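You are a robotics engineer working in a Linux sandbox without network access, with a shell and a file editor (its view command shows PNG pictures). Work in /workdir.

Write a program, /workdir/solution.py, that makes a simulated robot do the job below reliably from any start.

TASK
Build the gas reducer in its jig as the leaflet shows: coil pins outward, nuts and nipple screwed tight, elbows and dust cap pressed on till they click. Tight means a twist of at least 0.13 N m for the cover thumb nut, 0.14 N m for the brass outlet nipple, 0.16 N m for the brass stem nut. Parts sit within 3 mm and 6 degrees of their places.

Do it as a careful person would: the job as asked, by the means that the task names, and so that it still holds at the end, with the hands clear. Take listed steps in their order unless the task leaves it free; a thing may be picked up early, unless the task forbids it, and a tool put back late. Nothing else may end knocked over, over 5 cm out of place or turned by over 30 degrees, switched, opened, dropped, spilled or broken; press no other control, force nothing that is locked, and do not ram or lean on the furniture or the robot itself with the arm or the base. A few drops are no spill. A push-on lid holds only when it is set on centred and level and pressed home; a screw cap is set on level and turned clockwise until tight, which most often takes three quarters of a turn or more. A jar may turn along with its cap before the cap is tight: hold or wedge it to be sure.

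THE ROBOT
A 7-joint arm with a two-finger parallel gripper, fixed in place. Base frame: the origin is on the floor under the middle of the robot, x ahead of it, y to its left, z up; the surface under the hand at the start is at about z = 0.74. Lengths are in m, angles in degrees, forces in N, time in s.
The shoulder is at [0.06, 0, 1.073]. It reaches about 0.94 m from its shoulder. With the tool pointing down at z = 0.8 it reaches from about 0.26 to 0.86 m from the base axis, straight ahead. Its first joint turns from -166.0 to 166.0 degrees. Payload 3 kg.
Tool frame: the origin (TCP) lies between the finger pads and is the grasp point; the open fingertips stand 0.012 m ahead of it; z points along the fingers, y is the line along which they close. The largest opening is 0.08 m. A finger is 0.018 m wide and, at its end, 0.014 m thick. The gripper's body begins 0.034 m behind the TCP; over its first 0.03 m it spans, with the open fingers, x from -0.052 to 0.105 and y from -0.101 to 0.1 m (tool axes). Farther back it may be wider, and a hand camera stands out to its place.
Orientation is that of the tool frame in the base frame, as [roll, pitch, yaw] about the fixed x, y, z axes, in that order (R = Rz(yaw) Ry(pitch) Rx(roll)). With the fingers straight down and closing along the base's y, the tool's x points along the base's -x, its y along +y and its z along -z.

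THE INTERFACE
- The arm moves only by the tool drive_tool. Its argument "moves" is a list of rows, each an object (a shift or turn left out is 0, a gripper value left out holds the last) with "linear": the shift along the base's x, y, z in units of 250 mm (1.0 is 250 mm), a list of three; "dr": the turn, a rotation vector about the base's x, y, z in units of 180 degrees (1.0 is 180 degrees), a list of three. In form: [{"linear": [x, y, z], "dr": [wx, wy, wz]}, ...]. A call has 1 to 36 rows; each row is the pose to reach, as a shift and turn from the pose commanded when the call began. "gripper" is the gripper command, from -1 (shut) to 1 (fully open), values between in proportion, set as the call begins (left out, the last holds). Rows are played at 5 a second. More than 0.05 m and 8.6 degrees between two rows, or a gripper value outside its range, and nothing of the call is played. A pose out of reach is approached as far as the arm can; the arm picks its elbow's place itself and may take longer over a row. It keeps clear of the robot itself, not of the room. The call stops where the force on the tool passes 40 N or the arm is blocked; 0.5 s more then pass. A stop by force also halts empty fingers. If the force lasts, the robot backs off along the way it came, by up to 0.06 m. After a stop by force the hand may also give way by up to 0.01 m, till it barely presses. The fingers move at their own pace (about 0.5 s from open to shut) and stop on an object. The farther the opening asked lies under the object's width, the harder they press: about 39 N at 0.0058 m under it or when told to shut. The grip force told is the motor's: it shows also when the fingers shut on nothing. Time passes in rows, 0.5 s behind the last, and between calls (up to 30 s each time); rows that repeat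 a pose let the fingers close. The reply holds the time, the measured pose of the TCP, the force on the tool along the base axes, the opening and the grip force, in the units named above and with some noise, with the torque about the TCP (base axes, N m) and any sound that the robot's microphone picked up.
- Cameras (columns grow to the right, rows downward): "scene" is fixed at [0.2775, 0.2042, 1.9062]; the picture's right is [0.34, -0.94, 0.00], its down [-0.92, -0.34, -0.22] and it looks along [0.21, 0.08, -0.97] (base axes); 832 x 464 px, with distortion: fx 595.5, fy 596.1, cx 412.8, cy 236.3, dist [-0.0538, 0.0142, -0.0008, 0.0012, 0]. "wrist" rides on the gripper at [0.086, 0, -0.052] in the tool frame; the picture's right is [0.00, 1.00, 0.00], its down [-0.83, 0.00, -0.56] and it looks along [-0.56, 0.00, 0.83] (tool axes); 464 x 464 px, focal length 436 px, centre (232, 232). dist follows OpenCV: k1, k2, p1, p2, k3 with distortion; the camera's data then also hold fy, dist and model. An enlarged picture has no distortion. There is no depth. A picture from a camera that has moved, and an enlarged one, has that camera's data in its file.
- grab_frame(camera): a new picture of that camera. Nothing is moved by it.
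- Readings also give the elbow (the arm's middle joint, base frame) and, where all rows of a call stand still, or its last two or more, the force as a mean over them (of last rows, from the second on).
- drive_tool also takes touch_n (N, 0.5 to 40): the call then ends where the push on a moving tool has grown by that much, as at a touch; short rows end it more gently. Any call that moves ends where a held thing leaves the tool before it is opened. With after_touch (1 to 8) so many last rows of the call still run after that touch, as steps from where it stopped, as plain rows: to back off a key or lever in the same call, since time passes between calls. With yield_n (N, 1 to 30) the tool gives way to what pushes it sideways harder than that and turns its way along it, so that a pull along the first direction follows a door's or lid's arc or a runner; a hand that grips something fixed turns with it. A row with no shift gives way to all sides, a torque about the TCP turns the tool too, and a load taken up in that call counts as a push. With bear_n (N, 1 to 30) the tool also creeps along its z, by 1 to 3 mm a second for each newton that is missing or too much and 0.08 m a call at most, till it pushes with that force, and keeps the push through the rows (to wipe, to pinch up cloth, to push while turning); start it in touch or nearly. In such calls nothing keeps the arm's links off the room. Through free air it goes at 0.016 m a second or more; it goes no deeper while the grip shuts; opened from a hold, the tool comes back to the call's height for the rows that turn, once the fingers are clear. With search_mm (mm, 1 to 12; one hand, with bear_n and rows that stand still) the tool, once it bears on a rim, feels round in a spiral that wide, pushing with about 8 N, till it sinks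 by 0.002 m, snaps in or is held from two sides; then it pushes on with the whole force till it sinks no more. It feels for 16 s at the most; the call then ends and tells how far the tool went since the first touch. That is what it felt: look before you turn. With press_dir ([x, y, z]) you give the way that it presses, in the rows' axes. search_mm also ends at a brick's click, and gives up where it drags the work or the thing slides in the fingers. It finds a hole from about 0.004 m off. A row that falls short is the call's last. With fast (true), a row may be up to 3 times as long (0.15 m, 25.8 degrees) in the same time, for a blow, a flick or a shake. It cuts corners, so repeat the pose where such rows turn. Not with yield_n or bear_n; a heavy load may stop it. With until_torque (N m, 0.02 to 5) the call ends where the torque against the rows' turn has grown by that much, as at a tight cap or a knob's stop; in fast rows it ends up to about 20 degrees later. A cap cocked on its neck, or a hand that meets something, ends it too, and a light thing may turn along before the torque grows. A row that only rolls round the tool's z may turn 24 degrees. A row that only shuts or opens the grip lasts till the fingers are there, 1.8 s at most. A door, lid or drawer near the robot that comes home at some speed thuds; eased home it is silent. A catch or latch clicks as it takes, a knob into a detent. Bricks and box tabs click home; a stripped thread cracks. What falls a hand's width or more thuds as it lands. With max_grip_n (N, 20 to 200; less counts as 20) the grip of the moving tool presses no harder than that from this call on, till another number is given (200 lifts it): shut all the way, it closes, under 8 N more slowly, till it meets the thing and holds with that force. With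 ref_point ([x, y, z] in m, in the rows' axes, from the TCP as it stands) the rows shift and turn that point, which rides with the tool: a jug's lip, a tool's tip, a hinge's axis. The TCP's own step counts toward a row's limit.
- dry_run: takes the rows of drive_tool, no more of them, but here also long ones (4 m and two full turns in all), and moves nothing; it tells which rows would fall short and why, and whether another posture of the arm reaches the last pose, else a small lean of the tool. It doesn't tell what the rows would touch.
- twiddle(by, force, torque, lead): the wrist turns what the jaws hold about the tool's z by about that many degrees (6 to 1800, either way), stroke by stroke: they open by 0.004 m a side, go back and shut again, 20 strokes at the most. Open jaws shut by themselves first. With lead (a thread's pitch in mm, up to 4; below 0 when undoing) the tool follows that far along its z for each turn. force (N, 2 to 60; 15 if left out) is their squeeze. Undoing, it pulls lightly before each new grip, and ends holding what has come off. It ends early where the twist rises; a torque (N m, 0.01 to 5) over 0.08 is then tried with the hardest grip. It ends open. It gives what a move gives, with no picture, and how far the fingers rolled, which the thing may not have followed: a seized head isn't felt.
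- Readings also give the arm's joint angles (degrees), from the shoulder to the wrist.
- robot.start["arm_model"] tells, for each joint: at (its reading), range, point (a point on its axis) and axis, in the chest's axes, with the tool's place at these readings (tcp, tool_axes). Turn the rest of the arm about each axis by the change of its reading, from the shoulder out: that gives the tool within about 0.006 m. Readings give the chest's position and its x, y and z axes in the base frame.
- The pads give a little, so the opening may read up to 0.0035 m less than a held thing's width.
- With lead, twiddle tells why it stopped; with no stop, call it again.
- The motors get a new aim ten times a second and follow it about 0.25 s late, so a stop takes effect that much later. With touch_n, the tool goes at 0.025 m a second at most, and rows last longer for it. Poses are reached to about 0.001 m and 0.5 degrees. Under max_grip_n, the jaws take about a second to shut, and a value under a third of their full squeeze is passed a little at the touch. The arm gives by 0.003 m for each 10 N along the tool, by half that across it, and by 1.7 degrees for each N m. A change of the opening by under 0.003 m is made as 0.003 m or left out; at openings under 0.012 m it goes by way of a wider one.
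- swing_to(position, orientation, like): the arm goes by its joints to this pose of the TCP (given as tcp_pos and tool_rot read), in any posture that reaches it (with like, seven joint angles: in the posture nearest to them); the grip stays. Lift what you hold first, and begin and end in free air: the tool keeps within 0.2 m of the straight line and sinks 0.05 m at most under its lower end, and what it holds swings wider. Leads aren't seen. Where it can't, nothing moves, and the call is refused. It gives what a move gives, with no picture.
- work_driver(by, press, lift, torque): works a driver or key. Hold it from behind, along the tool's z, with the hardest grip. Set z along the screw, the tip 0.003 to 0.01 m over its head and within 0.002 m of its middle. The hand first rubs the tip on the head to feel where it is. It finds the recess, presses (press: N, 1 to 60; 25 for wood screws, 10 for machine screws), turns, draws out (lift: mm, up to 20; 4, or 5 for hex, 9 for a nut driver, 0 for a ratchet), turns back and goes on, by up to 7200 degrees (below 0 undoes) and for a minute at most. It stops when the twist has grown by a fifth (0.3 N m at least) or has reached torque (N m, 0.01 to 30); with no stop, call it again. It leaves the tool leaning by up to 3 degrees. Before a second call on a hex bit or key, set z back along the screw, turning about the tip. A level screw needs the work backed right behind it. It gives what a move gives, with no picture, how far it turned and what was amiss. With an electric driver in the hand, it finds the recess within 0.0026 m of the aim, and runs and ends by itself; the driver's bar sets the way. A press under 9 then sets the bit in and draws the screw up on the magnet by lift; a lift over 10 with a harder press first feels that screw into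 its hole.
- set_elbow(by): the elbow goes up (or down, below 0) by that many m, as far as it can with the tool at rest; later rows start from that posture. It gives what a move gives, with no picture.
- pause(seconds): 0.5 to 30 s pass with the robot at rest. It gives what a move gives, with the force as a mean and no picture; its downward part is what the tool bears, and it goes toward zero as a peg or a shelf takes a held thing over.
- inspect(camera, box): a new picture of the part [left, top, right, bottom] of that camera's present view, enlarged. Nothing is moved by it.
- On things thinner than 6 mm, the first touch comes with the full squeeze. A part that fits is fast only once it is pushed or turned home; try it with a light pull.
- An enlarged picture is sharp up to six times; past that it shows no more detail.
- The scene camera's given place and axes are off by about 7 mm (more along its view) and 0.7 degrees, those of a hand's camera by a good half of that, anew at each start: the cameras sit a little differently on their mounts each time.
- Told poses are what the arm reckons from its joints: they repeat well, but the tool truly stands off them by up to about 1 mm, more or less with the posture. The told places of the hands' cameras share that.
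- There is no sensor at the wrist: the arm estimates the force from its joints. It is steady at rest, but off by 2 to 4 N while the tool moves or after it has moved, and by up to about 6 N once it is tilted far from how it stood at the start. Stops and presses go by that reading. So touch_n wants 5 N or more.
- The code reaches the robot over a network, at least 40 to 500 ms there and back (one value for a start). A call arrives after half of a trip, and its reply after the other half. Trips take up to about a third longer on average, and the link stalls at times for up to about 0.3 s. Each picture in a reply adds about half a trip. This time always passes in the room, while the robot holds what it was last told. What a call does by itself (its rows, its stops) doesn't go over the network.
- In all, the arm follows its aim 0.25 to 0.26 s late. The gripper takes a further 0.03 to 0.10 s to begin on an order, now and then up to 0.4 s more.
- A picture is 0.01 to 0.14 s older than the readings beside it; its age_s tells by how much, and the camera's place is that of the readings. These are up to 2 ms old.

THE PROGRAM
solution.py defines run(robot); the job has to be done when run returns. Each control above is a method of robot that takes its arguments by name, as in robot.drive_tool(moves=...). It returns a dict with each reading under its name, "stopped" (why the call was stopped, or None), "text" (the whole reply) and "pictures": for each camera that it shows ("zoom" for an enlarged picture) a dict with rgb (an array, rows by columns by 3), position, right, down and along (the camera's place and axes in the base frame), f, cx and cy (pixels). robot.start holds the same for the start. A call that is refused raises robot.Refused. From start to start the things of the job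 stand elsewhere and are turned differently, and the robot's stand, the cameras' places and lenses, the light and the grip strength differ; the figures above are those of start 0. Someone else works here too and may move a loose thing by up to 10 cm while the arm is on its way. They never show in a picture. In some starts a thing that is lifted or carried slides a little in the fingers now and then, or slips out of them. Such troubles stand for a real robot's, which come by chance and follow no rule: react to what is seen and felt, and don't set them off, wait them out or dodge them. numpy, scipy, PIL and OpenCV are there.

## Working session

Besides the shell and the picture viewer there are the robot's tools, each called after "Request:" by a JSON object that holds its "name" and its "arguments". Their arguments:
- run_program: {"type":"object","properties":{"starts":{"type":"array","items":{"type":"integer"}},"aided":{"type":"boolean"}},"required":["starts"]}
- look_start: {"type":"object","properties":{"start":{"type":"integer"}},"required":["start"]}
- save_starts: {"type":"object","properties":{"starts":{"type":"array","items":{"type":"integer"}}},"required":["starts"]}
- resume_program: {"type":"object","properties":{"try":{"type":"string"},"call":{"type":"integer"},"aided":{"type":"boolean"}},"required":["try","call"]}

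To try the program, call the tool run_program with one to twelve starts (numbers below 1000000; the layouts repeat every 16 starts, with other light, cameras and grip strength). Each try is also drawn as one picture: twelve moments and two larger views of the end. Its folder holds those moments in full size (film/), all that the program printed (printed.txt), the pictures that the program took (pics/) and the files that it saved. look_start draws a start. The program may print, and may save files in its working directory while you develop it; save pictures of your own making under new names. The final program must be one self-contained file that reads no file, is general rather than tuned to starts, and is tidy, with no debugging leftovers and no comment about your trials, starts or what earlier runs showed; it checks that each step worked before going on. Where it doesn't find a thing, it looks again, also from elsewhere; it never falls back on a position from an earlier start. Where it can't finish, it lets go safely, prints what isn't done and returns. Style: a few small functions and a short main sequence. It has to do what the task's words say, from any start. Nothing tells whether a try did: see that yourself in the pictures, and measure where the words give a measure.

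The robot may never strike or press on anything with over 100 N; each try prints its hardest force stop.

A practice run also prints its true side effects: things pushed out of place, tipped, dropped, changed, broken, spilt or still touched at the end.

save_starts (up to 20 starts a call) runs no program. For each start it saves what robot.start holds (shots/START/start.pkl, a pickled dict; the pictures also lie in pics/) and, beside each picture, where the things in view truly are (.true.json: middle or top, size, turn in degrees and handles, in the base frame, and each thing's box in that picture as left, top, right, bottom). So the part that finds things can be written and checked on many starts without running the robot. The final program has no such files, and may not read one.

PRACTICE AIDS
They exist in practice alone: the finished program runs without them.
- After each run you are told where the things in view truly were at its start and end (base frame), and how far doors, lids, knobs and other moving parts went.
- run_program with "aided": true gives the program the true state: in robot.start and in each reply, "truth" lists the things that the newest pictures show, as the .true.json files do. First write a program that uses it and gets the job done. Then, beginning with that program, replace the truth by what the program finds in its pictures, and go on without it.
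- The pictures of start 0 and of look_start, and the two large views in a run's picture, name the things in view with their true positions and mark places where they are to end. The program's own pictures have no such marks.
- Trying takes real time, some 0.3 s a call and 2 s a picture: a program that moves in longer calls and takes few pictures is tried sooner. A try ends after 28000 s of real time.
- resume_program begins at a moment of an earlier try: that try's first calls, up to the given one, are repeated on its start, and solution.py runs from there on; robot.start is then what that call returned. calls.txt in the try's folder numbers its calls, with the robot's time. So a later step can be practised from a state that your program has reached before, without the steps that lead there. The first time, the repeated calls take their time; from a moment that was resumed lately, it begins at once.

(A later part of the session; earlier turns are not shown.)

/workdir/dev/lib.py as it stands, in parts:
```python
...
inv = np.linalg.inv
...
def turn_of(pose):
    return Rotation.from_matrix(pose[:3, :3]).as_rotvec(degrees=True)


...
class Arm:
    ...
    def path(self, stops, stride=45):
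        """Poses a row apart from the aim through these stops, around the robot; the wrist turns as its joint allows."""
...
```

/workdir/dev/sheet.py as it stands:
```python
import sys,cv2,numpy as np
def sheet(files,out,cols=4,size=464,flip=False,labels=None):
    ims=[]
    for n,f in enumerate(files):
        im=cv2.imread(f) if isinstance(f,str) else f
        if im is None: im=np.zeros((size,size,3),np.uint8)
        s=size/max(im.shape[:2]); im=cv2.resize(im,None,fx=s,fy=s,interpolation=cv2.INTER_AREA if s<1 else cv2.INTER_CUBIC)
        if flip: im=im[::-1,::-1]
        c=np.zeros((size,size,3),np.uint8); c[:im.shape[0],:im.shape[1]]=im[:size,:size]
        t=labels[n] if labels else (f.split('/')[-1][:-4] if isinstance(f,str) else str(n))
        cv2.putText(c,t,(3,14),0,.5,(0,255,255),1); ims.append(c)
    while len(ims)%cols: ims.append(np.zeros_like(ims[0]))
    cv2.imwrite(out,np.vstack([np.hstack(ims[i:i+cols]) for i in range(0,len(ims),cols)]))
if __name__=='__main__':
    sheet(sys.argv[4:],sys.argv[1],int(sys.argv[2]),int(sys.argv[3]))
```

```bash
cd /workdir && cat src/h_work.py
```

```text
# ---------------------------------------------------------------- handling parts

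@dataclass
class Step:
    """A part and its place in the jig. The fingers bring it to `stop` over that place, or to `slack` at the least.

    Then it is pressed with a force, or screwed down to a twist; `flats` is where the tool grips its hexagon.
    """
    part: Part
    place: np.ndarray
    stop: float = 0.0
    slack: float = 2.5
    press: float = 0.0
    twist: float = 0.0
    pitch: float = 1.0
    flats: float = 0.0

    @property
    def fast(self):
        return bool(self.press or self.twist)


def free_spots(bench, relief, count=2):
    """Places in easy reach that have the most room around them."""
    free = grown(bench.top(), -5) & (relief.heights[::CELL, ::CELL] < bench.level + 1)
    distance = norm(np.moveaxis(np.indices(CHART), 0, -1) * CELL - 1200 - SHOULDER[:2], axis=2)
    room = np.minimum(CELL * cv2.distanceTransform(np.uint8(free), cv2.DIST_L2, 3), 130) - np.maximum(abs(distance - 540) - 110, 0)
    for _ in range(count):
        cell = np.unravel_index((room - abs(distance - 540) / 20).argmax(), CHART)
        cv2.circle(room, cell[::-1], 25, -999, -1)
        yield shift(*chart_point(cell)[:2], bench.level)


def plan(bench, thing, goal, lean):
    """The next carry for a thing, or None, and whether it ends at the goal rather than at a place to take it from anew."""
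    part, relief, rack = thing.part, bench.relief(thing), bench.fixtures[RACK]

    def turned(places, rests):
        return [pose for place in places for yaw in range(0, 360, 15) for rest in rests
                if relief.clearance(pose := place @ turn(z=yaw) @ rest, part.points) > -13]

    def in_reach(way):
        return bench.arm.reaches([way.tool, way.end()])

    def via(places, count, targets, lean):
        """The easiest pair of carries, to one of these places and on to one of the targets, among the first so many."""
        pairs = [(way, next(carries(Thing(part, way.target), targets, relief, lean), None))
                 for way in itertools.islice(carries(thing, places, relief, 56), count)]
        pairs = sorted((pair for pair in pairs if pair[1]), key=lambda pair: pair[0].effort + pair[1].effort)
        return next((pair for pair in pairs[:8] if in_reach(pair[0])), (None, None))

    if way := next(filter(in_reach, itertools.islice(carries(thing, part.variants(goal), relief, lean), 8)), None):
        return way, True
    spots, upright = list(free_spots(bench, relief)), thing.pose[2, 2] > 0.9
    stands = turned([rack @ hole for hole in part.holes], [np.eye(4)])
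    if upright and part is not ELBOW or not part.holes:
        stands = turned(spots if upright else spots + [rack @ flat for flat in RACK_FLATS], part.rests[:1])
    way, _ = via(stands, 8, part.variants(goal), lean)
    if not way or way.effort > 16:
        sides = turned(spots, [rest for rest in part.rests if abs(rest[2, 2]) < 0.38])
        detour, after = via([side for side in sides if norm(side - thing.pose) > 5], 48, stands, 56)
        easiest = next(carries(thing, stands, relief, 56)).effort if way else np.inf
        way = detour if detour and after.effort + 2 < easiest else way
    return way, False


def squeezed(tool, points, reach=11.0, tip=14.0):
    """Those of these points, in the tool's axes, that lie between the pads or within such reach of their middle."""
    points = apply(inv(tool), points)
    return points[(abs(points[:, 0]) < reach) & (abs(points[:, 1]) < 55) & (points[:, 2] < tip)]


def rough_grasp(bench, thing):
    """Any grasp that holds a thing, however it lies: good enough to bring it to a better place."""
    points, relief, ways = apply(thing.pose, thing.part.shape.skin(1.2 + thing.part.radius // 50)), bench.relief(), []
    for anchor, yaw, (pitch, roll, aside) in zip(DICE.choice(points, 9000), DICE.uniform(0, 360, 9000), DICE.normal(size=(9000, 3))):
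        tool = shift(*anchor) @ downward(yaw, 25 * pitch, 4 * roll ** 3) @ shift(4 * aside, 0, -3)
        across = np.append(squeezed(tool, points)[:, 1], 0)
        if (width := np.ptp(across)) > 70 or (effort := strain(tool)) > 20:
            continue
        tool = tool @ shift(y=across.min() + width / 2)
        tool = lifted(tool, hand_points(opening(width)), relief, 1 if thing.part.height > 3 else -0.7)
        inner = squeezed(tool, points, 7, 11)
        if len(inner) and (held := np.ptp(inner[:, 1])) > 5 and (slant := np.ptp(squeezed(tool, points)[:, 1]) - held) < 3:
            depth = max(inner[side * inner[:, 1] > (side * inner[:, 1]).max() - 0.7, 2].min() for side in (-1, 1))
            doubt = slant + max(depth - 4, 0) / 2 + norm(tool[:2, 3] - points.mean(0)[:2]) / 10 + width / 25 + abs(roll) ** 3 / 2
            if doubt < 11:
                ways.append(Carry(effort + doubt + abs(pitch), tool, inv(tool) @ thing.pose, width, None))
    return next((way for way in sorted(ways)[:12] if bench.arm.reaches([way.tool])), None)


def slide_out(bench, thing):
    """Sets the shut fingertips on a thing that they cannot get round, and draws it into the open."""
    def crowding(step):
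        around = thing.middle() + step + np.vstack([ring(radius, 0, 24) for radius in (10, 18, 26, 34, 42)])
        return np.clip(relief.heights[relief.cells(around)] - points[:, 2].min(), 0, 30).mean()

    arm, points, hand, relief, ways = bench.arm, thing.points(), hand_points(0), bench.relief(thing), []
    here, top = relief.plus(points), points[points[:, 2] > points[:, 2].max() - 1]
    blocked = min(relief.clearance(np.eye(4), points[::5]), 0) - 3
    steps = [step for length in (12, 25, 40) for step in ring(length, 0, 16)
             if all(relief.clearance(shift(*k * step), points[::5]) > blocked for k in (0.25, 0.5, 0.75, 1))]
    for step in sorted(steps, key=crowding)[:4]:
        for anchor, (yaw, pitch, x, y) in zip(DICE.choice(top, 800), DICE.uniform(-1, 1, (800, 4))):
            tool = lifted(shift(*anchor) @ downward(180 * yaw, 35 * pitch) @ shift(6 * x, 11 * y, -8), hand, here, 0)
            spare = min(relief.clearance(shift(*k * step) @ tool, hand) for k in (0, 0.3, 0.6, 1))
            if spare > 1 and here.clearance(tool, fingers(0).skin(3)) < 0.2 and strain(tool) < 20:
                ways.append((crowding(step) + strain(tool) + 3 * norm([pitch, x, y]) - min(spare, 4), tool, step))
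    if not ways:
        raise Trouble(f'the hand cannot get at the {thing.part.name}')
    _, tool, step = min(ways, key=lambda way: way[0])
    bench.look_from(raised(tool, 40))
    arm.grip(0)
    arm.go(raised(tool, 10))
    arm.feel(raised(tool, -4))
    arm.drive([arm.aim] * 4 + arm.path([shift(*step) @ arm.aim], 2.6), bear_n=9, press_dir=[0, 0, -1])
    arm.go(raised(arm.aim, 40))


def hover(bench, tool, part):
    """Brings the open hand to where the camera sees the part that the tool would hold at this pose."""
    bench.look_from(tool @ shift(z=-30 - part.radius))


def pick(bench, thing, way):
    """Looks closely at a thing and takes it, unless it lies otherwise than was planned for."""
    arm, part, before = bench.arm, thing.part, thing.pose
    hover(bench, way.tool, part)
    view, others = arm.view(thing.middle(), part.radius + 10), bench.hiding(thing).around(thing.middle(), 200)
    seen = right_way_round(view, [settle(view, thing, 6, others)], others)
    if seen.match < min(0.25, 0.45 * thing.match):
        raise Trouble(f'the {part.name} is not where it was')
    thing.pose = seen.pose
    moved = part.like(thing.pose, before) @ inv(before)
    if norm(turn_of(moved)) > 15:
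        return False
    tool = moved @ way.tool
    arm.go(raised(tool, max(part.height, 20)), gap=opening(way.width), rest=0)
    if arm.feel(tool) > 3.5:
        raise Trouble(f'the fingers met something on the way to the {part.name}')
    thing.held = inv(arm.pose) @ thing.pose
    arm.grip(0)
    if not arm.holding or way.target is not None and not -5 < arm.gap - way.width < 2:
        raise Trouble(f'the fingers missed the {part.name}')
    return True


def lower(bench, thing, target, slack):
    """Lines the held thing up over its target and lowers it; returns whether it came to within `slack` of that."""
    arm, part = bench.arm, thing.part
    thing.pose = arm.pose @ thing.held
    seen = bench.inspect(thing)
    if seen.match < 0.22:
        raise Trouble(f'the {part.name} does not lie in the fingers as it should')
    thing.held = inv(arm.pose) @ seen.pose
    tool = part.like(target, seen.pose) @ inv(thing.held)
    arm.go(raised(tool, (arm.pose - tool)[2, 3] - 3))
    arm.feel(raised(tool, -0.5))
    if (arm.pose - tool)[2, 3] > slack:
        arm.drive([arm.aim] * 3, bear_n=8, search_mm=3, press_dir=[0, 0, -1])
    thing.pose = arm.pose @ thing.held
    return (arm.pose - tool)[2, 3] < slack


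def bring(bench, thing, way, slack):
    """Carries the held thing to its target."""
    relief, body = bench.relief(thing), np.vstack([thing.part.points * (k, k, 1) for k in (1, 0.6, 0.1)])
    above = 8 - relief.clearance(way.target, body)
    bench.arm.go(*route(bench.arm, raised(way.end(), above), relief, apply(thing.held, body)))
    for _ in range(3):
        if lower(bench, thing, way.target, slack):
            return
        bench.arm.go(raised(bench.arm.aim, above - (thing.pose - way.target)[2, 3]))
    raise Trouble(f'the {thing.part.name} does not go in')


def let_go(bench, thing):
    """Opens the fingers and lifts them clear of the thing; leaning ones may be under some of it and open wider."""
    arm, gap = bench.arm, bench.arm.gap + 9
    if arm.holding and thing.held is not None and thing.part.radius < 40 and arm.pose[2, 2] > -0.85:
        gap = max(gap, 2 * abs(apply(thing.held, thing.part.points)[:, 1]).max() + 4)
    thing.held = None
    arm.grip(min(gap, 80) if arm.holding else max(arm.gap, 20))
    arm.go(raised(arm.aim, thing.part.height + 12), rest=0)


def misfit(bench, step, pose):
    """How far a part with this pose is from its place, as a share of what is allowed."""
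    part, place = step.part, bench.fixtures[JIG] @ step.place
    off = inv(place) @ part.like(pose, place)
    turned = angle(off[:3, 2], UP) if step.twist else norm(turn_of(off))
    return max(norm(apply(off, part.middle) - part.middle) / 2.7, turned / 5)


def seated(bench, thing, step, tool):
    """Looks from the tool's side and two others whether a thing sits in its place; notes that, or where else it is."""
    thing.pose = thing.part.like(bench.fixtures[JIG] @ step.place, thing.pose)
    portrait, centre = bench.track(thing), shift(*thing.middle())
    sides = sorted((centre @ downward(leaning(tool)[0] + a) for a in (60, -60, 120, -120, 180)), key=strain)
    for side in [tool] + sides[:2]:
        hover(bench, side, thing.part)
        seen = bench.inspect(thing)
        if seen.match > 0.25 and misfit(bench, step, seen.pose) < 1:
            thing.fitted, bench.portraits[JIG] = True, portrait
            return True
    if seen.match < 0.3 or thing.fitted:
        raise Trouble(f'the {thing.part.name} does not sit as it should')
    thing.pose = seen.pose
    return False


def set_aside(bench, thing):
    """Puts the held thing down on a free place, as near to one of its rests as the hand can bring it."""
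    def cost(tool):
        tilt = angle((tool @ thing.held)[:3, 2], UP)
        fall = apply(tool, load)[:, 2].min() - bench.level
        unrest = min(abs(tilt - angle(rest[:3, 2], UP)) for rest in thing.part.rests)
        return strain(tool) + fall / 2 + tilt / 30 + unrest / 4 + DICE.uniform(0, 0.5)

    arm, relief = bench.arm, bench.relief(thing)
    load, middle = apply(thing.held, thing.part.shape.skin(2.2)), apply(thing.held, thing.part.middle)
    tools = [spot @ downward(*way) @ shift(*-middle) for spot in free_spots(bench, relief)
             for way in itertools.product(range(0, 360, 30), PITCHES, (0, -12, 12, -25, 25))]
    tool = min((raised(tool, -relief.clearance(tool, np.vstack([load, hand_points(opening(arm.gap))]))) for tool in tools), key=cost)
    arm.go(*route(arm, raised(tool, 25), relief, load))
    arm.feel(raised(tool, -1))


def free_hand(bench, thing):
    """Puts the thing down if it is in the fingers and lifts them clear; returns where it left them."""
    arm = bench.arm
    if arm.holding and thing.held is not None and not thing.fitted:
        with contextlib.suppress(Trouble):
            arm.relax()
            set_aside(bench, thing)
    place = thing.middle() if thing.held is None else apply(arm.pose @ thing.held, thing.part.middle)
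    with contextlib.suppress(Trouble):
        let_go(bench, thing)
    arm.relax()
    return place


def start_over(bench, thing):
    """Frees the hand, forgets where the thing was and looks for it there."""
    count, places = len(bench.loose(thing.part)), [free_hand(bench, thing), thing.middle()]
    bench.forget(thing)
    bench.search(thing.part, count, places)


def press_home(arm, step, clicks):
    """Presses the held part down till a click has been heard."""
    for force in (step.press, 30, 30):
        arm.drive([arm.aim] * 12, bear_n=force)
        if arm.clicks > clicks:
            return
    raise Trouble(f'the {step.part.name} does not click home')


def spin_down(arm, step):
    """Spins the part down its thread; returns whether its twist was felt at the wrist."""
    for force in (15, 15, 15, 60):
        arm.read(arm.robot.twiddle(by=1800, force=force, torque=step.twist, lead=step.pitch))
        if 'torque asked for' in arm.stopped:
            return True
    return False


def tighten(bench, step):
    """A last slow stroke with the hardest grip, on the flats if the part has any, till it holds or the pads slide."""
    arm, jig = bench.arm, bench.fixtures[JIG]
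    tool = min((shift(*arm.aim[:3, 3]) @ downward(heading(jig[:3, 0]) + a) for a in (95, -85)), key=strain)
    arm.go(tool, gap=max(arm.gap, 28))
    if step.flats:
        arm.feel(raised(tool, (jig @ step.place)[2, 3] + step.flats - tool[2, 3]))
    arm.grip(0)
    arm.drive([arm.aim @ turn(z=a) for a in np.arange(1.5, 25, 1.5)], until_torque=0.35)


def install(bench, thing, step, way):
    """Puts the held thing into its place, makes it fast and looks whether it sits there; returns whether it does."""
    arm, clicks = bench.arm, bench.arm.clicks
    bring(bench, thing, way, step.slack - step.stop)
    tool, seen = arm.aim, inv(thing.held)
    if step.fast and angle(seen[:3, 2], -UP) > 6 or step.twist and norm(seen[:2, 3]) > 2.5:
        raise Trouble(f'the {thing.part.name} has slid in the fingers')
    if step.press:
        press_home(arm, step, clicks)
    thing.fitted = step.fast
    if step.twist:
        if not spin_down(arm, step):
            print(f'The fingers slide on the {thing.part.name} before its twist is felt; it is as tight as they can make it.')
        tighten(bench, step)
    let_go(bench, thing)
    arm.relax()
    return seated(bench, thing, step, tool)


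def advance(bench, thing, step, rough):
    """Carries a thing once, into its place or to where it can be taken better; returns whether it is fitted."""
    part, goal = thing.part, raised(bench.fixtures[JIG] @ step.place, step.stop)
    fell_in = not (step.fast or rough) and misfit(bench, step, thing.pose) < 2
    if fell_in and seated(bench, thing, step, shift(*thing.middle()) @ downward(azimuth(goal))):
        return True
    if part.holes and thing.pose[2, 2] < 0.9:
        bench.check_rack()
    way, final = (None, False) if rough else plan(bench, thing, goal, 3 if step.fast else 25)
    if not (way := way or rough_grasp(bench, thing)):
        slide_out(bench, thing)
    elif not pick(bench, thing, way):
        return False
    if final:
        return install(bench, thing, step, way)
    if not way or way.target is None:
        start_over(bench, thing)
    else:
        bring(bench, thing, way, 3)
        let_go(bench, thing)
        thing.pose = part.like(way.target, thing.pose)
        bench.arm.relax()
    return False


def fit_part(bench, step):
    """Finds the step's part and works on it till it is seen in its place."""
    part, thing, troubles = step.part, None, 0
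    for _ in range(14):
        if thing not in bench.things:
            if not (things := bench.search(part)):
                raise Trouble(f'no {part.name} is to be found')
            thing = sorted(things, key=lambda thing: -thing.match)[troubles // 2 % len(things)]
        try:
            if advance(bench, thing, step, troubles == 3):
                return
            troubles += troubles == 3
        except Trouble as trouble:
            if thing.fitted:
                raise
            print(f'Trying again, since {trouble}.')
            troubles += 1
            if thing in bench.things:
                start_over(bench, thing)
            bench.track()
    raise Trouble(f'the {part.name} cannot be fitted')


STEPS = [Step(NARROW_SPRING, shift(30, 0, 24)), Step(SEAT, shift(-32, 0, 24.8)), Step(LEVER, shift(z=42)),
         Step(GASKET, shift(z=56), 5.7, 10), Step(DIAPHRAGM, shift(z=57.5)), Step(WIDE_SPRING, shift(z=60.2)),
         Step(COVER, shift(z=59), slack=3.5), *(Step(THUMB_NUT, shift(x, y, 63), 4, 8.5, twist=0.2) for x, y in STUDS),
         Step(STRAINER, shift(94, 0, 32), 3, 12), Step(COPPER_WASHER, shift(0, -98, 46), 2, 6),
         Step(CAP, shift(94, 0, 42.2), slack=4, press=25), Step(NIPPLE, shift(0, -98, 35.2) @ turn(z=11), 4, 11, twist=0.21, pitch=1.5, flats=29.5),
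         *(Step(ELBOW, shift(x, -98, 32) @ turn(z=-90), 2, 8, press=25) for x in (-46, 46)),
         Step(COIL, shift(-102, 0, 46)), Step(STEEL_WASHER, shift(-102, 0, 85), 2, 6),
         Step(STEM_NUT, shift(-102, 0, 86.8), 4, 9, twist=0.24)]


def run(robot):
    bench, steps = Bench(Arm(robot)), list(STEPS)
    try:
        bench.survey()
        while steps:
            fit_part(bench, steps[0])
            steps.pop(0)
        print('The gas reducer is built.')
    except (Trouble, robot.Refused) as trouble:
        print(f'Stopped, since {trouble}. Not fitted: {", ".join(step.part.name for step in steps)}.')
    with contextlib.suppress(Trouble, robot.Refused):
        for thing in bench.things:
            if thing.held is not None:
                free_hand(bench, thing)
        bench.arm.go(raised(bench.arm.aim, 80), gap=80)
```

```bash
cd /workdir && cat dev/lugset.py && cat dev/tools.py && cat dev/hooks.py && ls runs | tail -25
```

```text
import sys,time; sys.path.insert(0,'/workdir/dev')
from tools import *
import lib
from multiprocessing import Pool
def cases(runs):
    for r in runs:
        try: L=open(r+'/log.txt').read().split('\n')
        except: continue
        P=run_pics(r); plans=[(i,l) for i,l in enumerate(L) if l.startswith('== plan')]
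        for (i,l),(j,l2) in zip(plans,plans[1:]):
            m=re.match(r'== plan (gasket|diaphragm|cover) True .*# (\d+)',l)
            if not m: continue
            n,n2=int(m.group(2)),int(re.search(r'# (\d+)',l2).group(1))
            Z=[(c,f) for c,f in P.items() if n<c<=n2 and 'zoom' in f]
            ev=[]
            for x in L[i+1:j]:
                if x.startswith(('Trying','DROP')): break
                if ' look d' in x or ' hand d' in x or ' check d' in x: ev.append(x.split()[1])
            for kind,(c,f) in zip(ev,Z):
                if kind!='look': yield r,m.group(1),n,kind,c,f
def prep(c):
    r,name,n,kind,call,f=c; S=st(r,n); b=load_bench(S); step=next(s for s in STEPS if s.part.name==name); part=step.part
    th=max(b.loose(part),key=lambda t:t.match); v=View(pic(f),S['corr']); b.arm.pose=v.told@inv(S['mount']); b.arm.view=lambda c,rad:v
    target=b.fixtures[JIG]@step.place
    if kind=='hand':
        target=raised(target,step.stop); body=np.vstack([part.points*(k,k,1) for k in (1,.6,.1)])
        th.pose=raised(target,8-b.relief(th).clearance(target,body)); th.held=inv(b.arm.pose)@th.pose; b.arm.gap=part.pinches[0][0]
    else: th.pose=target
    return b,th,v
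def one_(c):
    b,th,v=prep(c); got=[]; _r=lib.refit
    def refit(view,thing,others): t=_r(view,thing,others); got.append((view.picture,view.correction,t.pose,t.match)); return t
    lib.refit=refit; b.inspect(th); lib.refit=_r
    return c,th.pose,got[0][1:]
if __name__=='__main__':
    L=list(cases(sorted(glob.glob('runs/021*'))+sorted(glob.glob('runs/025*')))); print(len(L))
    with Pool(2) as p: R=p.map(one_,L,1)
    pickle.dump(R,open('/tmp/lugset.pkl','wb'))
import sys,pickle; sys.path.insert(0,'/workdir/dev')
from lib import *
from sheet import sheet
def mosaic_view(path,n=4,corr=np.eye(4)):
    d=pickle.load(open(path,'rb')); t=d['tiles']; c=dict(t[n+1]); c['cx']=c['cy']=232*n
    c['rgb']=np.vstack([np.hstack([t[j*n+i]['rgb'] for i in range(n)]) for j in range(n)]); return View(c,corr)
def overlay(view,shape,seen,s=1,gain=1.3,im=None,col=(0,255,255)):
    if im is None:
        im=np.clip(view.rgb[...,::-1]*gain,0,255).astype(np.uint8); im=cv2.resize(im,None,fx=s,fy=s,interpolation=cv2.INTER_CUBIC)
    p,t=view.visible(shape,seen)
    if len(p):
      for u in view.pixels(apply(seen,p)): cv2.circle(im,tuple(np.round(((u+.5)*s-.5)*8).astype(int)),9,col,-1,cv2.LINE_AA,3)
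    return im
def dimfit(views,make,D,seen,spread,widths,free=None,sig=1.0,x0=None):
    """make(D)->shape (or list per view); seen(i,x)->pose in camera."""
    keys=[k for k in D if free is None or k in free]; D0=dict(D); n=len(spread)
    x=np.zeros(n+len(keys)); 
    if x0 is not None: x[:n]=x0
    prior=np.diag(1/np.square(list(spread)+[sig]*len(keys)))
    cur=lambda x:{**D0,**{k:D0[k]+x[n+j] for j,k in enumerate(keys)}}
    for width in widths:
        terms=[]; shapes=[make(cur(x+d)) for d in 1e-3*np.eye(len(x))[n:]]; shape=make(cur(x))
        for i,v in enumerate(views):
            S=seen(i,x[:n]); eye=inv(S)[:3,3]; P,T=shape.edges(eye)
            m=edge_marks(v,shape,S,2.5*width)
            if not m: continue
            pts,pix,nor,off,w,sc=m
            keep=v.shows(v.pixels(apply(S,P))); keep[keep]=~shape.hides(P[keep],eye)
            mv=[v.pixels(apply(seen(i,x[:n]+d),pts))-pix for d in 1e-3*np.eye(n)]
            for sh in shapes:
                Q=sh.edges(eye)[0]
                mv.append(v.pixels(apply(S,Q[keep]))-pix if len(Q)==len(P) else 0*pix)
            terms.append((np.einsum('kni,ni->nk',mv,nor)/1e-3,off,w,max(.7,width*sc)))
        step=np.zeros(len(x))
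        for _ in range(8):
            A,b,M=prior.copy(),-prior@x,[]
            for J,off,w,bl in terms:
                pull=w*np.exp(-.5*((off-(J@step)[:,None])/bl)**2); M.append(pull.max(1).mean())
                pull/=(pull.sum(1,keepdims=True)+.15)*(2*bl)**2
                A+=J.T@(J*pull.sum(1,keepdims=True)); b+=J.T@(pull*off).sum(1)
            step=np.linalg.solve(A,b)
        x=x+step
    print('match',np.round(M,2),'x',np.round(x[:n],2))
    sd=np.sqrt(np.diag(np.linalg.inv(A)))[n:]
    print(', '.join(f'{k}={v:.2f}'+('?' if k in keys and sd[keys.index(k)]>.1 else '') for k,v in cur(x).items()))
    return x[:n],cur(x)
class FakeArm:
    gap=80
def load_bench(S,arm=None):
    if arm is None:
        arm=Arm.__new__(Arm); arm.pose=arm.aim=S['pose']; arm.joints=S['joints']; arm.gap=80; arm.mount=S['mount']; arm.reaches=lambda s:True
    arm.correction=S['corr']; b=Bench(arm); b.level,b.green,b.bare,b.clutter=S['level'],S['green'],S['bare'],S['clutter']
    b.fixtures={globals()[n]:p for n,p in S['fix'].items() if p is not None}
    b.things=[Thing(next(p for p in PARTS if p.name==n),*r) for n,*r in S['things']]
    return b
import json,glob,re
def run_pics(run):
    """call number -> picture dict"""
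    calls=[int(l.split()[0]) for l in open(run+'/calls.txt') if 'inspect' in l or 'grab_frame' in l]
    files=sorted(f for f in glob.glob(run+'/pics/*.png') if not f.split('/')[-1].startswith('000_'))
    return dict(zip(calls,files))
def pic(f):
    d=json.load(open(f[:-4]+'.json')); d['rgb']=cv2.imread(f)[...,::-1].copy(); return d
def st(run,n): return pickle.load(open(f'{run}/state{n}.pkl','rb'))['state']
np.set_printoptions(precision=2,suppress=True,linewidth=200)


# ======== dev hooks
import pickle, time
np.set_printoptions(precision=2, suppress=True, linewidth=200)
_n=[0]; PICS=[]; LOUD=[True]
def _overlay(view,shape,pose,im,col):
    seen=inv(view.pose)@pose
    p,t=view.visible(shape,seen)
    if len(p):
      for u in view.pixels(apply(seen,p)): cv2.circle(im,tuple(np.round(u*8).astype(int)),8,col,-1,cv2.LINE_AA,3)
def _shot(view,shape,pose,others,text):
    _n[0]+=1
    im=np.clip(view.rgb[...,::-1]*1.3,0,255).astype(np.uint8)
    if shape is not None: _overlay(view,shape+others.plain().at(inv(pose)),pose,im,(0,255,255))
    cv2.putText(im,text,(3,456),0,.6,(255,255,255),2); cv2.imwrite(f'm{_n[0]:03d}.jpg',im); return f'm{_n[0]}'
_measure=measure
def measure(view,shape,pose,frame,spread,others=Shape()):
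    out,m=_measure(view,shape,pose,frame,spread,others)
    LAST.append((view,(out@inv(pose)@frame-frame)[:3,3],round(m,2))); del LAST[:-9]
    if LOUD[0]:
        D=inv(frame)@out@inv(pose)@frame
        print('  ',_shot(view,shape,out,others,f'{m:.2f}'),'d',D[:3,3],turn_of(D),'match',round(m,2))
    return out,m
_recognise=Bench.recognise; RECS=[]
def _rec(self,centre,radius):
    LOUD[0]=False; t0=time.process_time(); before=list(self.things)
    t=_recognise(self,centre,radius); LOUD[0]=True
    v=View(PICS[-1],self.arm.correction)
    if not hasattr(self,'surveyed'): RECS.append(dict(pic=PICS[-1],centre=centre,radius=radius,things=[(x.part.name,x.pose) for x in before],pose=self.arm.pose,gap=self.arm.gap,green=self.green,top=np.packbits(self.bare),got=t and (t.part.name,t.pose,t.match)))
    m=_shot(v,t and t.part.shape,t and t.pose,Shape(),f'{t.part.name} {t.match:.2f}' if t else 'none')
    print(' rec',m,np.round(centre[:2]),round(radius),t and (t.part.name,round(t.match,2),'tilt',round(angle(t.pose[:3,2],(0,0,1)))),round(time.process_time()-t0,1))
    return t
Bench.recognise=_rec
_fit=fit
def fit(sights,spread,*a):
    x,m=_fit(sights,spread,*a)
    if len(spread)==12: print('calib',x,m); pickle.dump([s[0].picture for s in sights],open('calib.pkl','wb'))
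    return x,m
class Spy:
    def __init__(s,r): s.r=r; s.start=r.start; s.Refused=r.Refused; s.n=0; s.t=0
    def __getattr__(s,name):
        def call(**k):
            r=getattr(s.r,name)(**k); s.n+=1; s.last=r
            if name in('inspect','grab_frame'): PICS[:]=PICS[-2:]+list(r['pictures'].values())
            elif name=='dry_run':
                if 'every row is in reach' not in r['text']: print('    dry',r['text'][:300].replace('\n',' | '))
            else:
                s.t=r['time']
                extra=[l for l in r['text'].split('\n') if l.split(':')[0] not in('time','tcp_pos','tool_rot','contact_force','wrist_torque','finger_gap','gripper_force','joint angles','elbow',"joints allow a turn about the tool's z of",'chest position','chest axes','mean force')]
                extra=list(dict.fromkeys(extra)); o={a:(round(float(b),2) if isinstance(b,float) else b) for a,b in k.items() if a!='moves'}
                extra=[e for e in extra if not e.startswith('stops so far')]
                if extra or (o and (list(o)!=['gripper'] or o['gripper']==-1)) or VERBOSE: print(f'    #{s.n}',name[:5],o,'t',r['time'],np.array(r['tcp_pos'])*1000,'F',r['contact_force'],'gap',round(r['finger_gap']*1000,1),r['gripper_force'],'j',np.round(r['joint angles']).astype(int),' | '.join(e.replace('the force on the tool changed by as much as was asked; the commanded pose now lies on the row\'s line, as far along as the tool got','TOUCH')[:260] for e in extra))
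            return r
        return call
VERBOSE=False
def state(b):
    return dict(fix={n:b.fixtures.get(s) for n,s in (('JIG',JIG),('RACK',RACK),('LEAFLET',LEAFLET),('GASKET_REST',GASKET_REST))},things=[(t.part.name,t.pose,t.match,t.fitted) for t in b.things],corr=b.arm.correction,mount=b.arm.mount,level=b.level,green=b.green,bare=b.bare,clutter=b.clutter,pose=b.arm.pose,joints=b.arm.joints)
def quiet(f):
    def run(robot):
        import sys,io,traceback
        out=sys.stdout; log=open('log.txt','w',buffering=1); sys.stdout=log; t0=time.time(); robot=Spy(robot)
        try: f(robot)
        except Exception: traceback.print_exc(file=log); print(traceback.format_exc()[-300:],file=out)
        finally: print('END real',round(time.time()-t0),'cpu',round(time.process_time()),'robot',robot.t,'MB',__import__('resource').getrusage(0).ru_maxrss//1024); sys.stdout=out; log.close()
    return run
_plan=plan
def plan(bench,thing,goal,lean):
    t0=time.process_time(); way,final=_plan(bench,thing,goal,lean)
    print('== plan',thing.part.name,final,'t',bench.arm.robot.t,'#',bench.arm.robot.n,'at',thing.middle().round(),'tilt',round(angle(thing.pose[:3,2],(0,0,1))),*(('tool',leaning(way.tool).round(),'->',way.target[:3,3].round(),leaning(way.end()).round(),'w',way.width,'e %.1f cpu %.1f'%(way.effort,time.process_time()-t0)) if way else ('NO WAY',)))
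    pickle.dump(dict(state=state(bench)),open(f'state{bench.arm.robot.n}.pkl','wb')) if SAVE else 0
    return way,final
SAVE=True
_rough=rough_grasp
def rough_grasp(bench,thing):
    t0=time.process_time(); way=_rough(bench,thing); print('== rough',*((leaning(way.tool).round(),'w %.0f e %.1f'%(way.width,way.effort)) if way else ('NONE',)),'cpu %.0f'%(time.process_time()-t0)); return way
_slide=slide_out
def slide_out(bench,thing):
    print('== slide',thing.part.name,thing.middle().round()); _slide(bench,thing); print('  slid to',bench.arm.pose[:3,3].round())
_tighten=tighten
def tighten(bench,step):
    arm=bench.arm; a0=leaning(arm.pose)[0]; print('  tighten from yaw',round(a0,1),'jig',round(heading(bench.fixtures[JIG][:3,0]),1),'z',round(arm.pose[2,3]-bench.level,1)); _tighten(bench,step)
    print('  tightened yaw',round(leaning(arm.pose)[0],1),'torque',arm.robot.last['wrist_torque'],'grip',arm.robot.last['gripper_force'],'gap',round(arm.gap,1),arm.stopped)
_lower=lower
def lower(bench,thing,target,*a):
    ok=_lower(bench,thing,target,*a); print('  lowered',ok,'off',(thing.pose-target)[:3,3].round(1),'z',round(thing.pose[2,3]-bench.level,1)); return ok
_inspect=Bench.inspect; LAST=[]
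def _ins(self,thing):
    LOUD[0]=False; LAST.clear(); seen=_inspect(self,thing); LOUD[0]=True
    v=LAST[-1][0]; A=self.arm.pose; L=thing.part.like(seen.pose,thing.pose)
    m=_shot(v,thing.part.shape,seen.pose,self.hiding(thing).around(thing.middle(),200),f'{seen.match:.2f}')
    print('  ',m,'hand' if thing.held is not None else 'check','d',((seen.middle()-thing.middle())@A[:3,:3]).round(1),(turn_of(L@inv(thing.pose))@A[:3,:3]).round(1),'drift',(LAST[0][1]@A[:3,:3]).round(1),'matches',np.array([x[2] for x in LAST]))
    return seen
Bench.inspect=_ins
_settle=settle
def settle(view,thing,reach,others):
    loud=LOUD[0]; LOUD[0]=False; seen=_settle(view,thing,reach,others); LOUD[0]=loud
    if loud: print('  ',_shot(view,thing.part.shape,seen.pose,others,f'{seen.match:.2f}'),'look d',(seen.middle()-thing.middle()).round(1),'match %.2f'%seen.match)
    return seen
_survey=Bench.survey
def _sv(b):
    keep=[]; _c=b.chart
    def chart(v): keep.append(v.picture); return _c(v)
    b.chart=chart
    try: _survey(b)
    finally: pickle.dump(dict(state=state(b),recs=RECS,views=keep),open('survey.pkl','wb')); b.chart=_c; b.surveyed=True; RECS.clear(); keep.clear()
    print('survey',b.arm.robot.t,'missing',[p.name for p in PARTS if len(b.loose(p))<sum(s.part is p for s in STEPS)],'extra',[(p.name,[round(t.match,2) for t in b.loose(p)]) for p in PARTS if len(b.loose(p))>sum(s.part is p for s in STEPS)],'weak',[(t.part.name,round(t.match,2)) for t in b.things if t.match<.35])
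Bench.survey=_sv
run=quiet(run)
_tumbled=tumbled
def tumbled(view,part,ground,green):
    LOUD[0]=False; t0=time.process_time(); t=_tumbled(view,part,ground,green); LOUD[0]=True
    print('  ',_shot(view,part.shape if t.match else None,t.pose,Shape(),f'{part.name} {t.match:.2f}'),'tumbled',ground.round(),'->',t.middle().round(),'tilt',round(angle(t.pose[:3,2],(0,0,1))),'match %.2f cpu %.1f'%(t.match,time.process_time()-t0))
    pickle.dump(dict(pic=view.picture,corr=view.correction,part=part.name,ground=ground,green=green,got=(t.pose,t.match)),open(f'tumb{_n[0]}.pkl','wb'))
    return t
_changes=changes
def changes(view,before,region,size):
    out=list(_changes(view,before,region,size)); _n[0]+=1
    im=np.hstack([view.rgb[...,::-1],before.rgb[...,::-1]]).copy()
    for p in out: cv2.circle(im,p,int(size),(0,255,255),1)
    cv2.imwrite(f'm{_n[0]:03d}.jpg',im); print(f'   m{_n[0]} changes',out)
    pickle.dump(dict(pic=view.picture,before=before.picture,corr=view.correction,region=region,size=size),open(f'chg{_n[0]}.pkl','wb'))
    return out
_second=Bench.second_look
def _sl(self,thing,first):
    t=_second(self,thing,first); v=View(PICS[-1],self.arm.correction)
    print('  ',_shot(v,t.part.shape,t.pose,Shape(),f'{t.match:.2f}'),'second look',t.middle().round(),'tilt',round(angle(t.pose[:3,2],(0,0,1))),'match %.2f'%t.match); return t
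Bench.second_look=_sl
023_start54
023_start55
023_start57
023_start58
023_start60
024_start64
024_start65
024_start66
024_start67
024_start68
024_start69
024_start70
024_start71
024_start74
024_start77
025_start80
025_start81
025_start82
025_start83
025_start84
025_start85
025_start86
025_start87
025_start88
025_start89
```

```bash
cd /workdir; cat dev/exp21.py dev/exp25.py dev/build.sh dev/sub.py
```

```text
def run(robot):
    bench=Bench(Arm(robot)); bench.survey()
    for step in STEPS:
        try: fit_part(bench,step); print('DONE',step.part.name,robot.t)
        except Trouble as t:
            print('FAILED',step.part.name,t)
            bench.arm.go(raised(bench.arm.aim,80),gap=80)
    bench.arm.go(raised(bench.arm.aim,80),gap=80)
run=quiet(run)
import os,re
def number():
    m=re.search(r'start(\d+)',os.getcwd()); return int(m.group(1)) if m else -1
DROPS=[0]; RNG=np.random.default_rng(number()+5)
_bring=bring
def bring(bench,thing,way,slack):
    if DROPS[0]<=0: return _bring(bench,thing,way,slack)
    DROPS[0]-=1; arm=bench.arm
    relief, body = bench.relief(thing), thing.part.points
    poses=arm.path(route(arm,raised(way.end(),8-relief.clearance(way.target,body)),relief,apply(thing.held,body)),25)
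    z0=arm.pose[2,3]; k=int(RNG.integers(3,min(9,max(4,len(poses)-3))))
    arm.drive(poses[:k])
    if arm.pose[2,3]-z0>45:
        y,p,r=leaning(arm.aim)
        arm.go(shift(*arm.aim[:3,3])@downward(y,p+RNG.uniform(-25,25),r+RNG.choice([-14,14])))
    print('DROP',thing.part.name,'at',arm.pose[:3,3].round(),'in jig',apply(inv(bench.fixtures[JIG]),arm.pose[:3,3]).round())
    arm.grip(80)
    raise Trouble('injected slip')
def run(robot):
    bench=Bench(Arm(robot)); bench.survey()
    for step in STEPS:
        DROPS[0]=int(step.part in (LEVER,COIL))
        try: fit_part(bench,step); print('DONE',step.part.name,robot.t)
        except Trouble as t:
            print('FAILED',step.part.name,t)
            bench.arm.go(raised(bench.arm.aim,80),gap=80)
    bench.arm.go(raised(bench.arm.aim,80),gap=80)
run=quiet(run)
#!/bin/bash
# usage: build.sh [extra files appended]
cd /workdir; cat src/*.py > dev/lib.py; cat dev/lib.py "$@" > solution.py
def sub(path,old,new):
    path='/workdir/src/'+[f for f in __import__('os').listdir('/workdir/src') if f.startswith(path)][0]
    s=open(path).read(); assert s.count(old)==1,(path,old,s.count(old)); open(path,'w').write(s.replace(old,new))
def between(path,a,b,new):
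    path='/workdir/src/'+[f for f in __import__('os').listdir('/workdir/src') if f.startswith(path)][0]
    s=open(path).read(); i=s.index(a); j=s.index(b,i) if b else len(s); open(path,'w').write(s[:i]+new+s[j:])
```

```bash
cd /workdir && grep -n "plan cover" -A22 runs/025_start80/log.txt | cut -c1-260; python3 - <<'E'
import sys; sys.path.insert(0,'dev')
from tools import *
R=pickle.load(open('/tmp/lugset.pkl','rb'))
for c,e,(corr,p,m) in R:
    if 'start80' in c[0]: print(c,round(m,2),turn_of(inv(e)@p))
E
```

```text
99:== plan cover True t 418.8 # 186 at [163. 707. 754.] tilt 0 tool [72.  0.  0.] -> [494. 427. 799.] [90. -0.  0.] w 32 e 0.1 cpu 0.3
100-   m55 look d [-0.2  0.3 -0. ] match 0.55
101-    #190 drive {'touch_n': 8} t 428.9 [162.9 707.4 769.1] F [-0.2, 0.1, 2.7] gap 38.6 0.1 j [76 53  8 83 -9 44 14] 
102-    #191 drive {'gripper': -1.0} t 430.1 [163.  707.4 769.2] F [-0.1, 0.2, 2.2] gap 31.7 40.2 j [76 53  8 83 -9 44 14] 
103-   m56 hand d [0.1 0.4 2. ] [0.2 0.1 0.6] drift [-0.2 -0.3 -0.3] matches [0.21 0.28 0.4  0.21]
104-    #195 drive {'touch_n': 8} t 441.5 [494.6 426.9 841.4] F [-0.6, 0.1, 0.5] gap 31.4 40.3 j [ 38  29   7 114  -5  36 -43] stopped in row 8: TOUCH
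105-    #196 drive {'bear_n': 8, 'search_mm': 3, 'press_dir': [0, 0, -1]} t 451.8 [497.1 424.9 830.1] F [-0.2, -1.5, -0.2] gap 31.0 40.0 j [ 38  31   6 114  -6  36 -40] the tool went since the first touch: [0.0024, -0.0023, -0.0108] | stopped in row 3: it sank
106-  lowered True off [ 2.7 -1.8 -0. ] z 59.0
107-   m57 d [ 0.14 -0.02 -0.  ] [ 0.   -0.   -0.03] match 0.44
108-   m58 check d [ 0.7 -2.6  0.4] [-0.  -0.3 -1.6] drift [-0.  -0.1 -0.1] matches [0.38 0.35 0.32 0.4 ]
109-   m59 check d [ 0.1 -0.3  4.6] [ 0.4 -1.   0.3] drift [0.2 0.1 0.1] matches [0.45 0.29 0.37 0.36]
110-   m60 check d [-4.4 -2.3  3.9] [ 0.3 -1.  -0.3] drift [-0.2 -0.1 -0.1] matches [0.4  0.17 0.28 0.26]
111-Trying again, since the cover does not sit as it should.
112- rec m61 [531. 524.] 11 None 5.1
113- rec m62 [531. 525.] 11 None 5.6
114- rec m63 [532. 519.] 11 None 5.2
115-   m64 changes []
116-   m65 changes [(202, 182), (0, 26), (0, 338)]
117-   m66 tumbled [494. 402. 800.] -> [496. 426. 811.] tilt 3 match 0.25 cpu 32.8
118-   m67 tumbled [597. 271. 744.] -> [570. 351. 805.] tilt 5 match 0.11 cpu 13.7
119-   m68 tumbled [672. 474. 744.] -> [620. 517. 787.] tilt 56 match 0.41 cpu 16.3
120-   m69 tumbled [536. 525. 740.] -> [496. 425. 813.] tilt 0 match 0.40 cpu 25.3
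121-   m70 tumbled [620. 517. 775.] -> [639. 510. 793.] tilt 67 match 0.61 cpu 27.5
('runs/025_start80', 'gasket', 138, 'hand', 145, 'runs/025_start80/pics/175_zoom.png') 0.45 [ 0.22 -0.49 -0.11]
('runs/025_start80', 'gasket', 138, 'check', 153, 'runs/025_start80/pics/184_zoom.png') 0.65 [-0.64  0.28  0.59]
('runs/025_start80', 'diaphragm', 154, 'hand', 161, 'runs/025_start80/pics/192_zoom.png') 0.5 [-0.67 -0.69  0.65]
('runs/025_start80', 'diaphragm', 154, 'check', 169, 'runs/025_start80/pics/201_zoom.png') 0.76 [-0.2  -0.02  0.13]
('runs/025_start80', 'cover', 186, 'hand', 193, 'runs/025_start80/pics/227_zoom.png') 0.32 [ 0.48  1.29 -0.4 ]
('runs/025_start80', 'cover', 186, 'check', 202, 'runs/025_start80/pics/237_zoom.png') 0.35 [0.21 0.26 1.55]
('runs/025_start80', 'cover', 186, 'check', 204, 'runs/025_start80/pics/240_zoom.png') 0.37 [ 0.13  1.06 -0.29]
('runs/025_start80', 'cover', 186, 'check', 207, 'runs/025_start80/pics/243_zoom.png') 0.28 [ 0.88 -0.56  0.29]
```

```bash
cd /workdir && sed -n 121,150p runs/025_start80/log.txt | cut -c1-260; python3 dev/sheet.py /tmp/s.png 4 464 runs/025_start80/m0{55,56,58,59,60}.jpg runs/025_start80/pics/{227,237,240}_zoom.png
```

```text
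   m70 tumbled [620. 517. 775.] -> [639. 510. 793.] tilt 67 match 0.61 cpu 27.5
   m71 second look [631. 501. 818.] tilt 68 match 0.26
   m72 tumbled [496. 425. 801.] -> [496. 425. 813.] tilt 0 match 0.31 cpu 30.1
   m73 second look [496. 425. 813.] tilt 0 match 0.31
 rec m74 [531. 525.] 11 None 5.7
   m75 d [ 0.06  0.02 -0.  ] [ 0.   -0.    0.04] match 0.43
   m76 d [ 0.03  0.04 -0.  ] [ 0.   -0.   -0.01] match 0.43
   m77 check d [-4.2 -2.7  4.8] [-0.  -1.3 -0.4] drift [-0.3  0.1 -0.2] matches [0.43 0.21 0.28 0.27]
   m78 check d [ 1.2 -2.2  0.6] [-0.1 -0.5 -1. ] drift [ 0. -0.  0.] matches [0.42 0.34 0.33 0.39]
DONE cover 704.0
== plan thumb nut True t 704.0 # 245 at [389. 232. 748.] tilt 0 tool [87. -0. -0.] -> [493. 501. 807.] [90. -0.  0.] w 20 e 0.0 cpu 0.3
   m79 look d [ 0.1 -0.8 -0. ] match 0.61
    #249 drive {'touch_n': 8} t 716.0 [389.4 231.5 762. ] F [-0.2, 1.0, 2.0] gap 27.1 0.1 j [ 33  20   1 153  -2   7 -50] 
    #250 drive {'gripper': -1.0} t 717.2 [389.3 231.5 761.9] F [-0.6, 0.3, 1.6] gap 18.8 40.0 j [ 34  20   1 153  -3   6 -50] 
   m80 hand d [-0.   0.4 -0.1] [-0.4  0.1  0. ] drift [-0.   0.1 -0.1] matches [0.62 0.6  0.61 0.54]
    #254 drive {'touch_n': 8} t 724.5 [493.7 501.5 831.2] F [-1.3, -0.9, 2.2] gap 18.8 39.9 j [ 43  38   6 101  -6  42 -38] stopped in row 4: TOUCH
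  lowered True off [ 0.1 -0.3  2.2] z 69.3
    #255 twidd {'by': 1800, 'force': 15, 'torque': 0.2, 'lead': 1.0} t 784.8 [494.  500.5 830.8] F [-0.9, -0.5, 0.2] gap 31.0 0.0 j [ 66  40 -19 100  17  43 119] fingers rolled: 1070.0 | strokes: 7
    #256 twidd {'by': 1800, 'force': 15, 'torque': 0.2, 'lead': 1.0} t 851.2 [494.1 501.2 829. ] F [-1.1, 0.6, -0.6] gap 28.7 0.0 j [ 66  40 -18 100  19  43 118] fingers rolled: 1080.0 | strokes: 7
    #257 twidd {'by': 1800, 'force': 15, 'torque': 0.2, 'lead': 1.0} t 871.0 [494.4 501.7 828.7] F [-1.1, -0.2, 1.4] gap 29.0 0.1 j [ 39  39  11 100 -10  42 -16] fingers rolled: 12.0 | strokes: 2 | stopped: the twist at the wrist rose to the torque asked for
  tighten from yaw 71.4 jig -44.6 z 89.1
    #259 drive {'gripper': -1.0} t 874.2 [494.5 501.9 828.7] F [-0.4, -0.6, 0.6] gap 18.5 40.7 j [ 42  39   7 100  -6  41   2] 
    #260 drive {'until_torque': 0.35} t 878.5 [494.5 501.5 828.7] F [0.7, 0.6, 0.8] gap 17.5 39.7 j [ 46  38   3 100  -3  41  23] stopped in row 16: the torque grew by the amount asked; the commanded pose is now the measured one
  tightened yaw 28.1 torque [0.01, -0.08, -0.05] grip 39.7 gap 17.5 stopped in row 16: the torque grew by the amount asked; the commanded pose is now the measured one
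   m81 d [-0.07  0.08 -0.  ] [ 0.   -0.   -0.15] match 0.43
   m82 check d [0.1 0.1 0. ] [ 0.1 -0.4  0. ] drift [-0. -0.  0.] matches [0.   0.64 0.64 0.57]
DONE thumb nut 890.1
== plan thumb nut True t 890.1 # 267 at [706.  59. 748.] tilt 0 tool [117.  -0.  -0.] -> [494. 351. 806.] [120.  -0.  -0.] w 20 e 0.0 cpu 0.3
   m83 look d [ 0.5 -0.6 -0. ] match 0.65
    #271 drive {'touch_n': 8} t 900.1 [706.8  59.  762. ] F [1.0, 1.4, 1.9] gap 27.1 0.2 j [  -5   45   11  102  -13   35 -104] 
```

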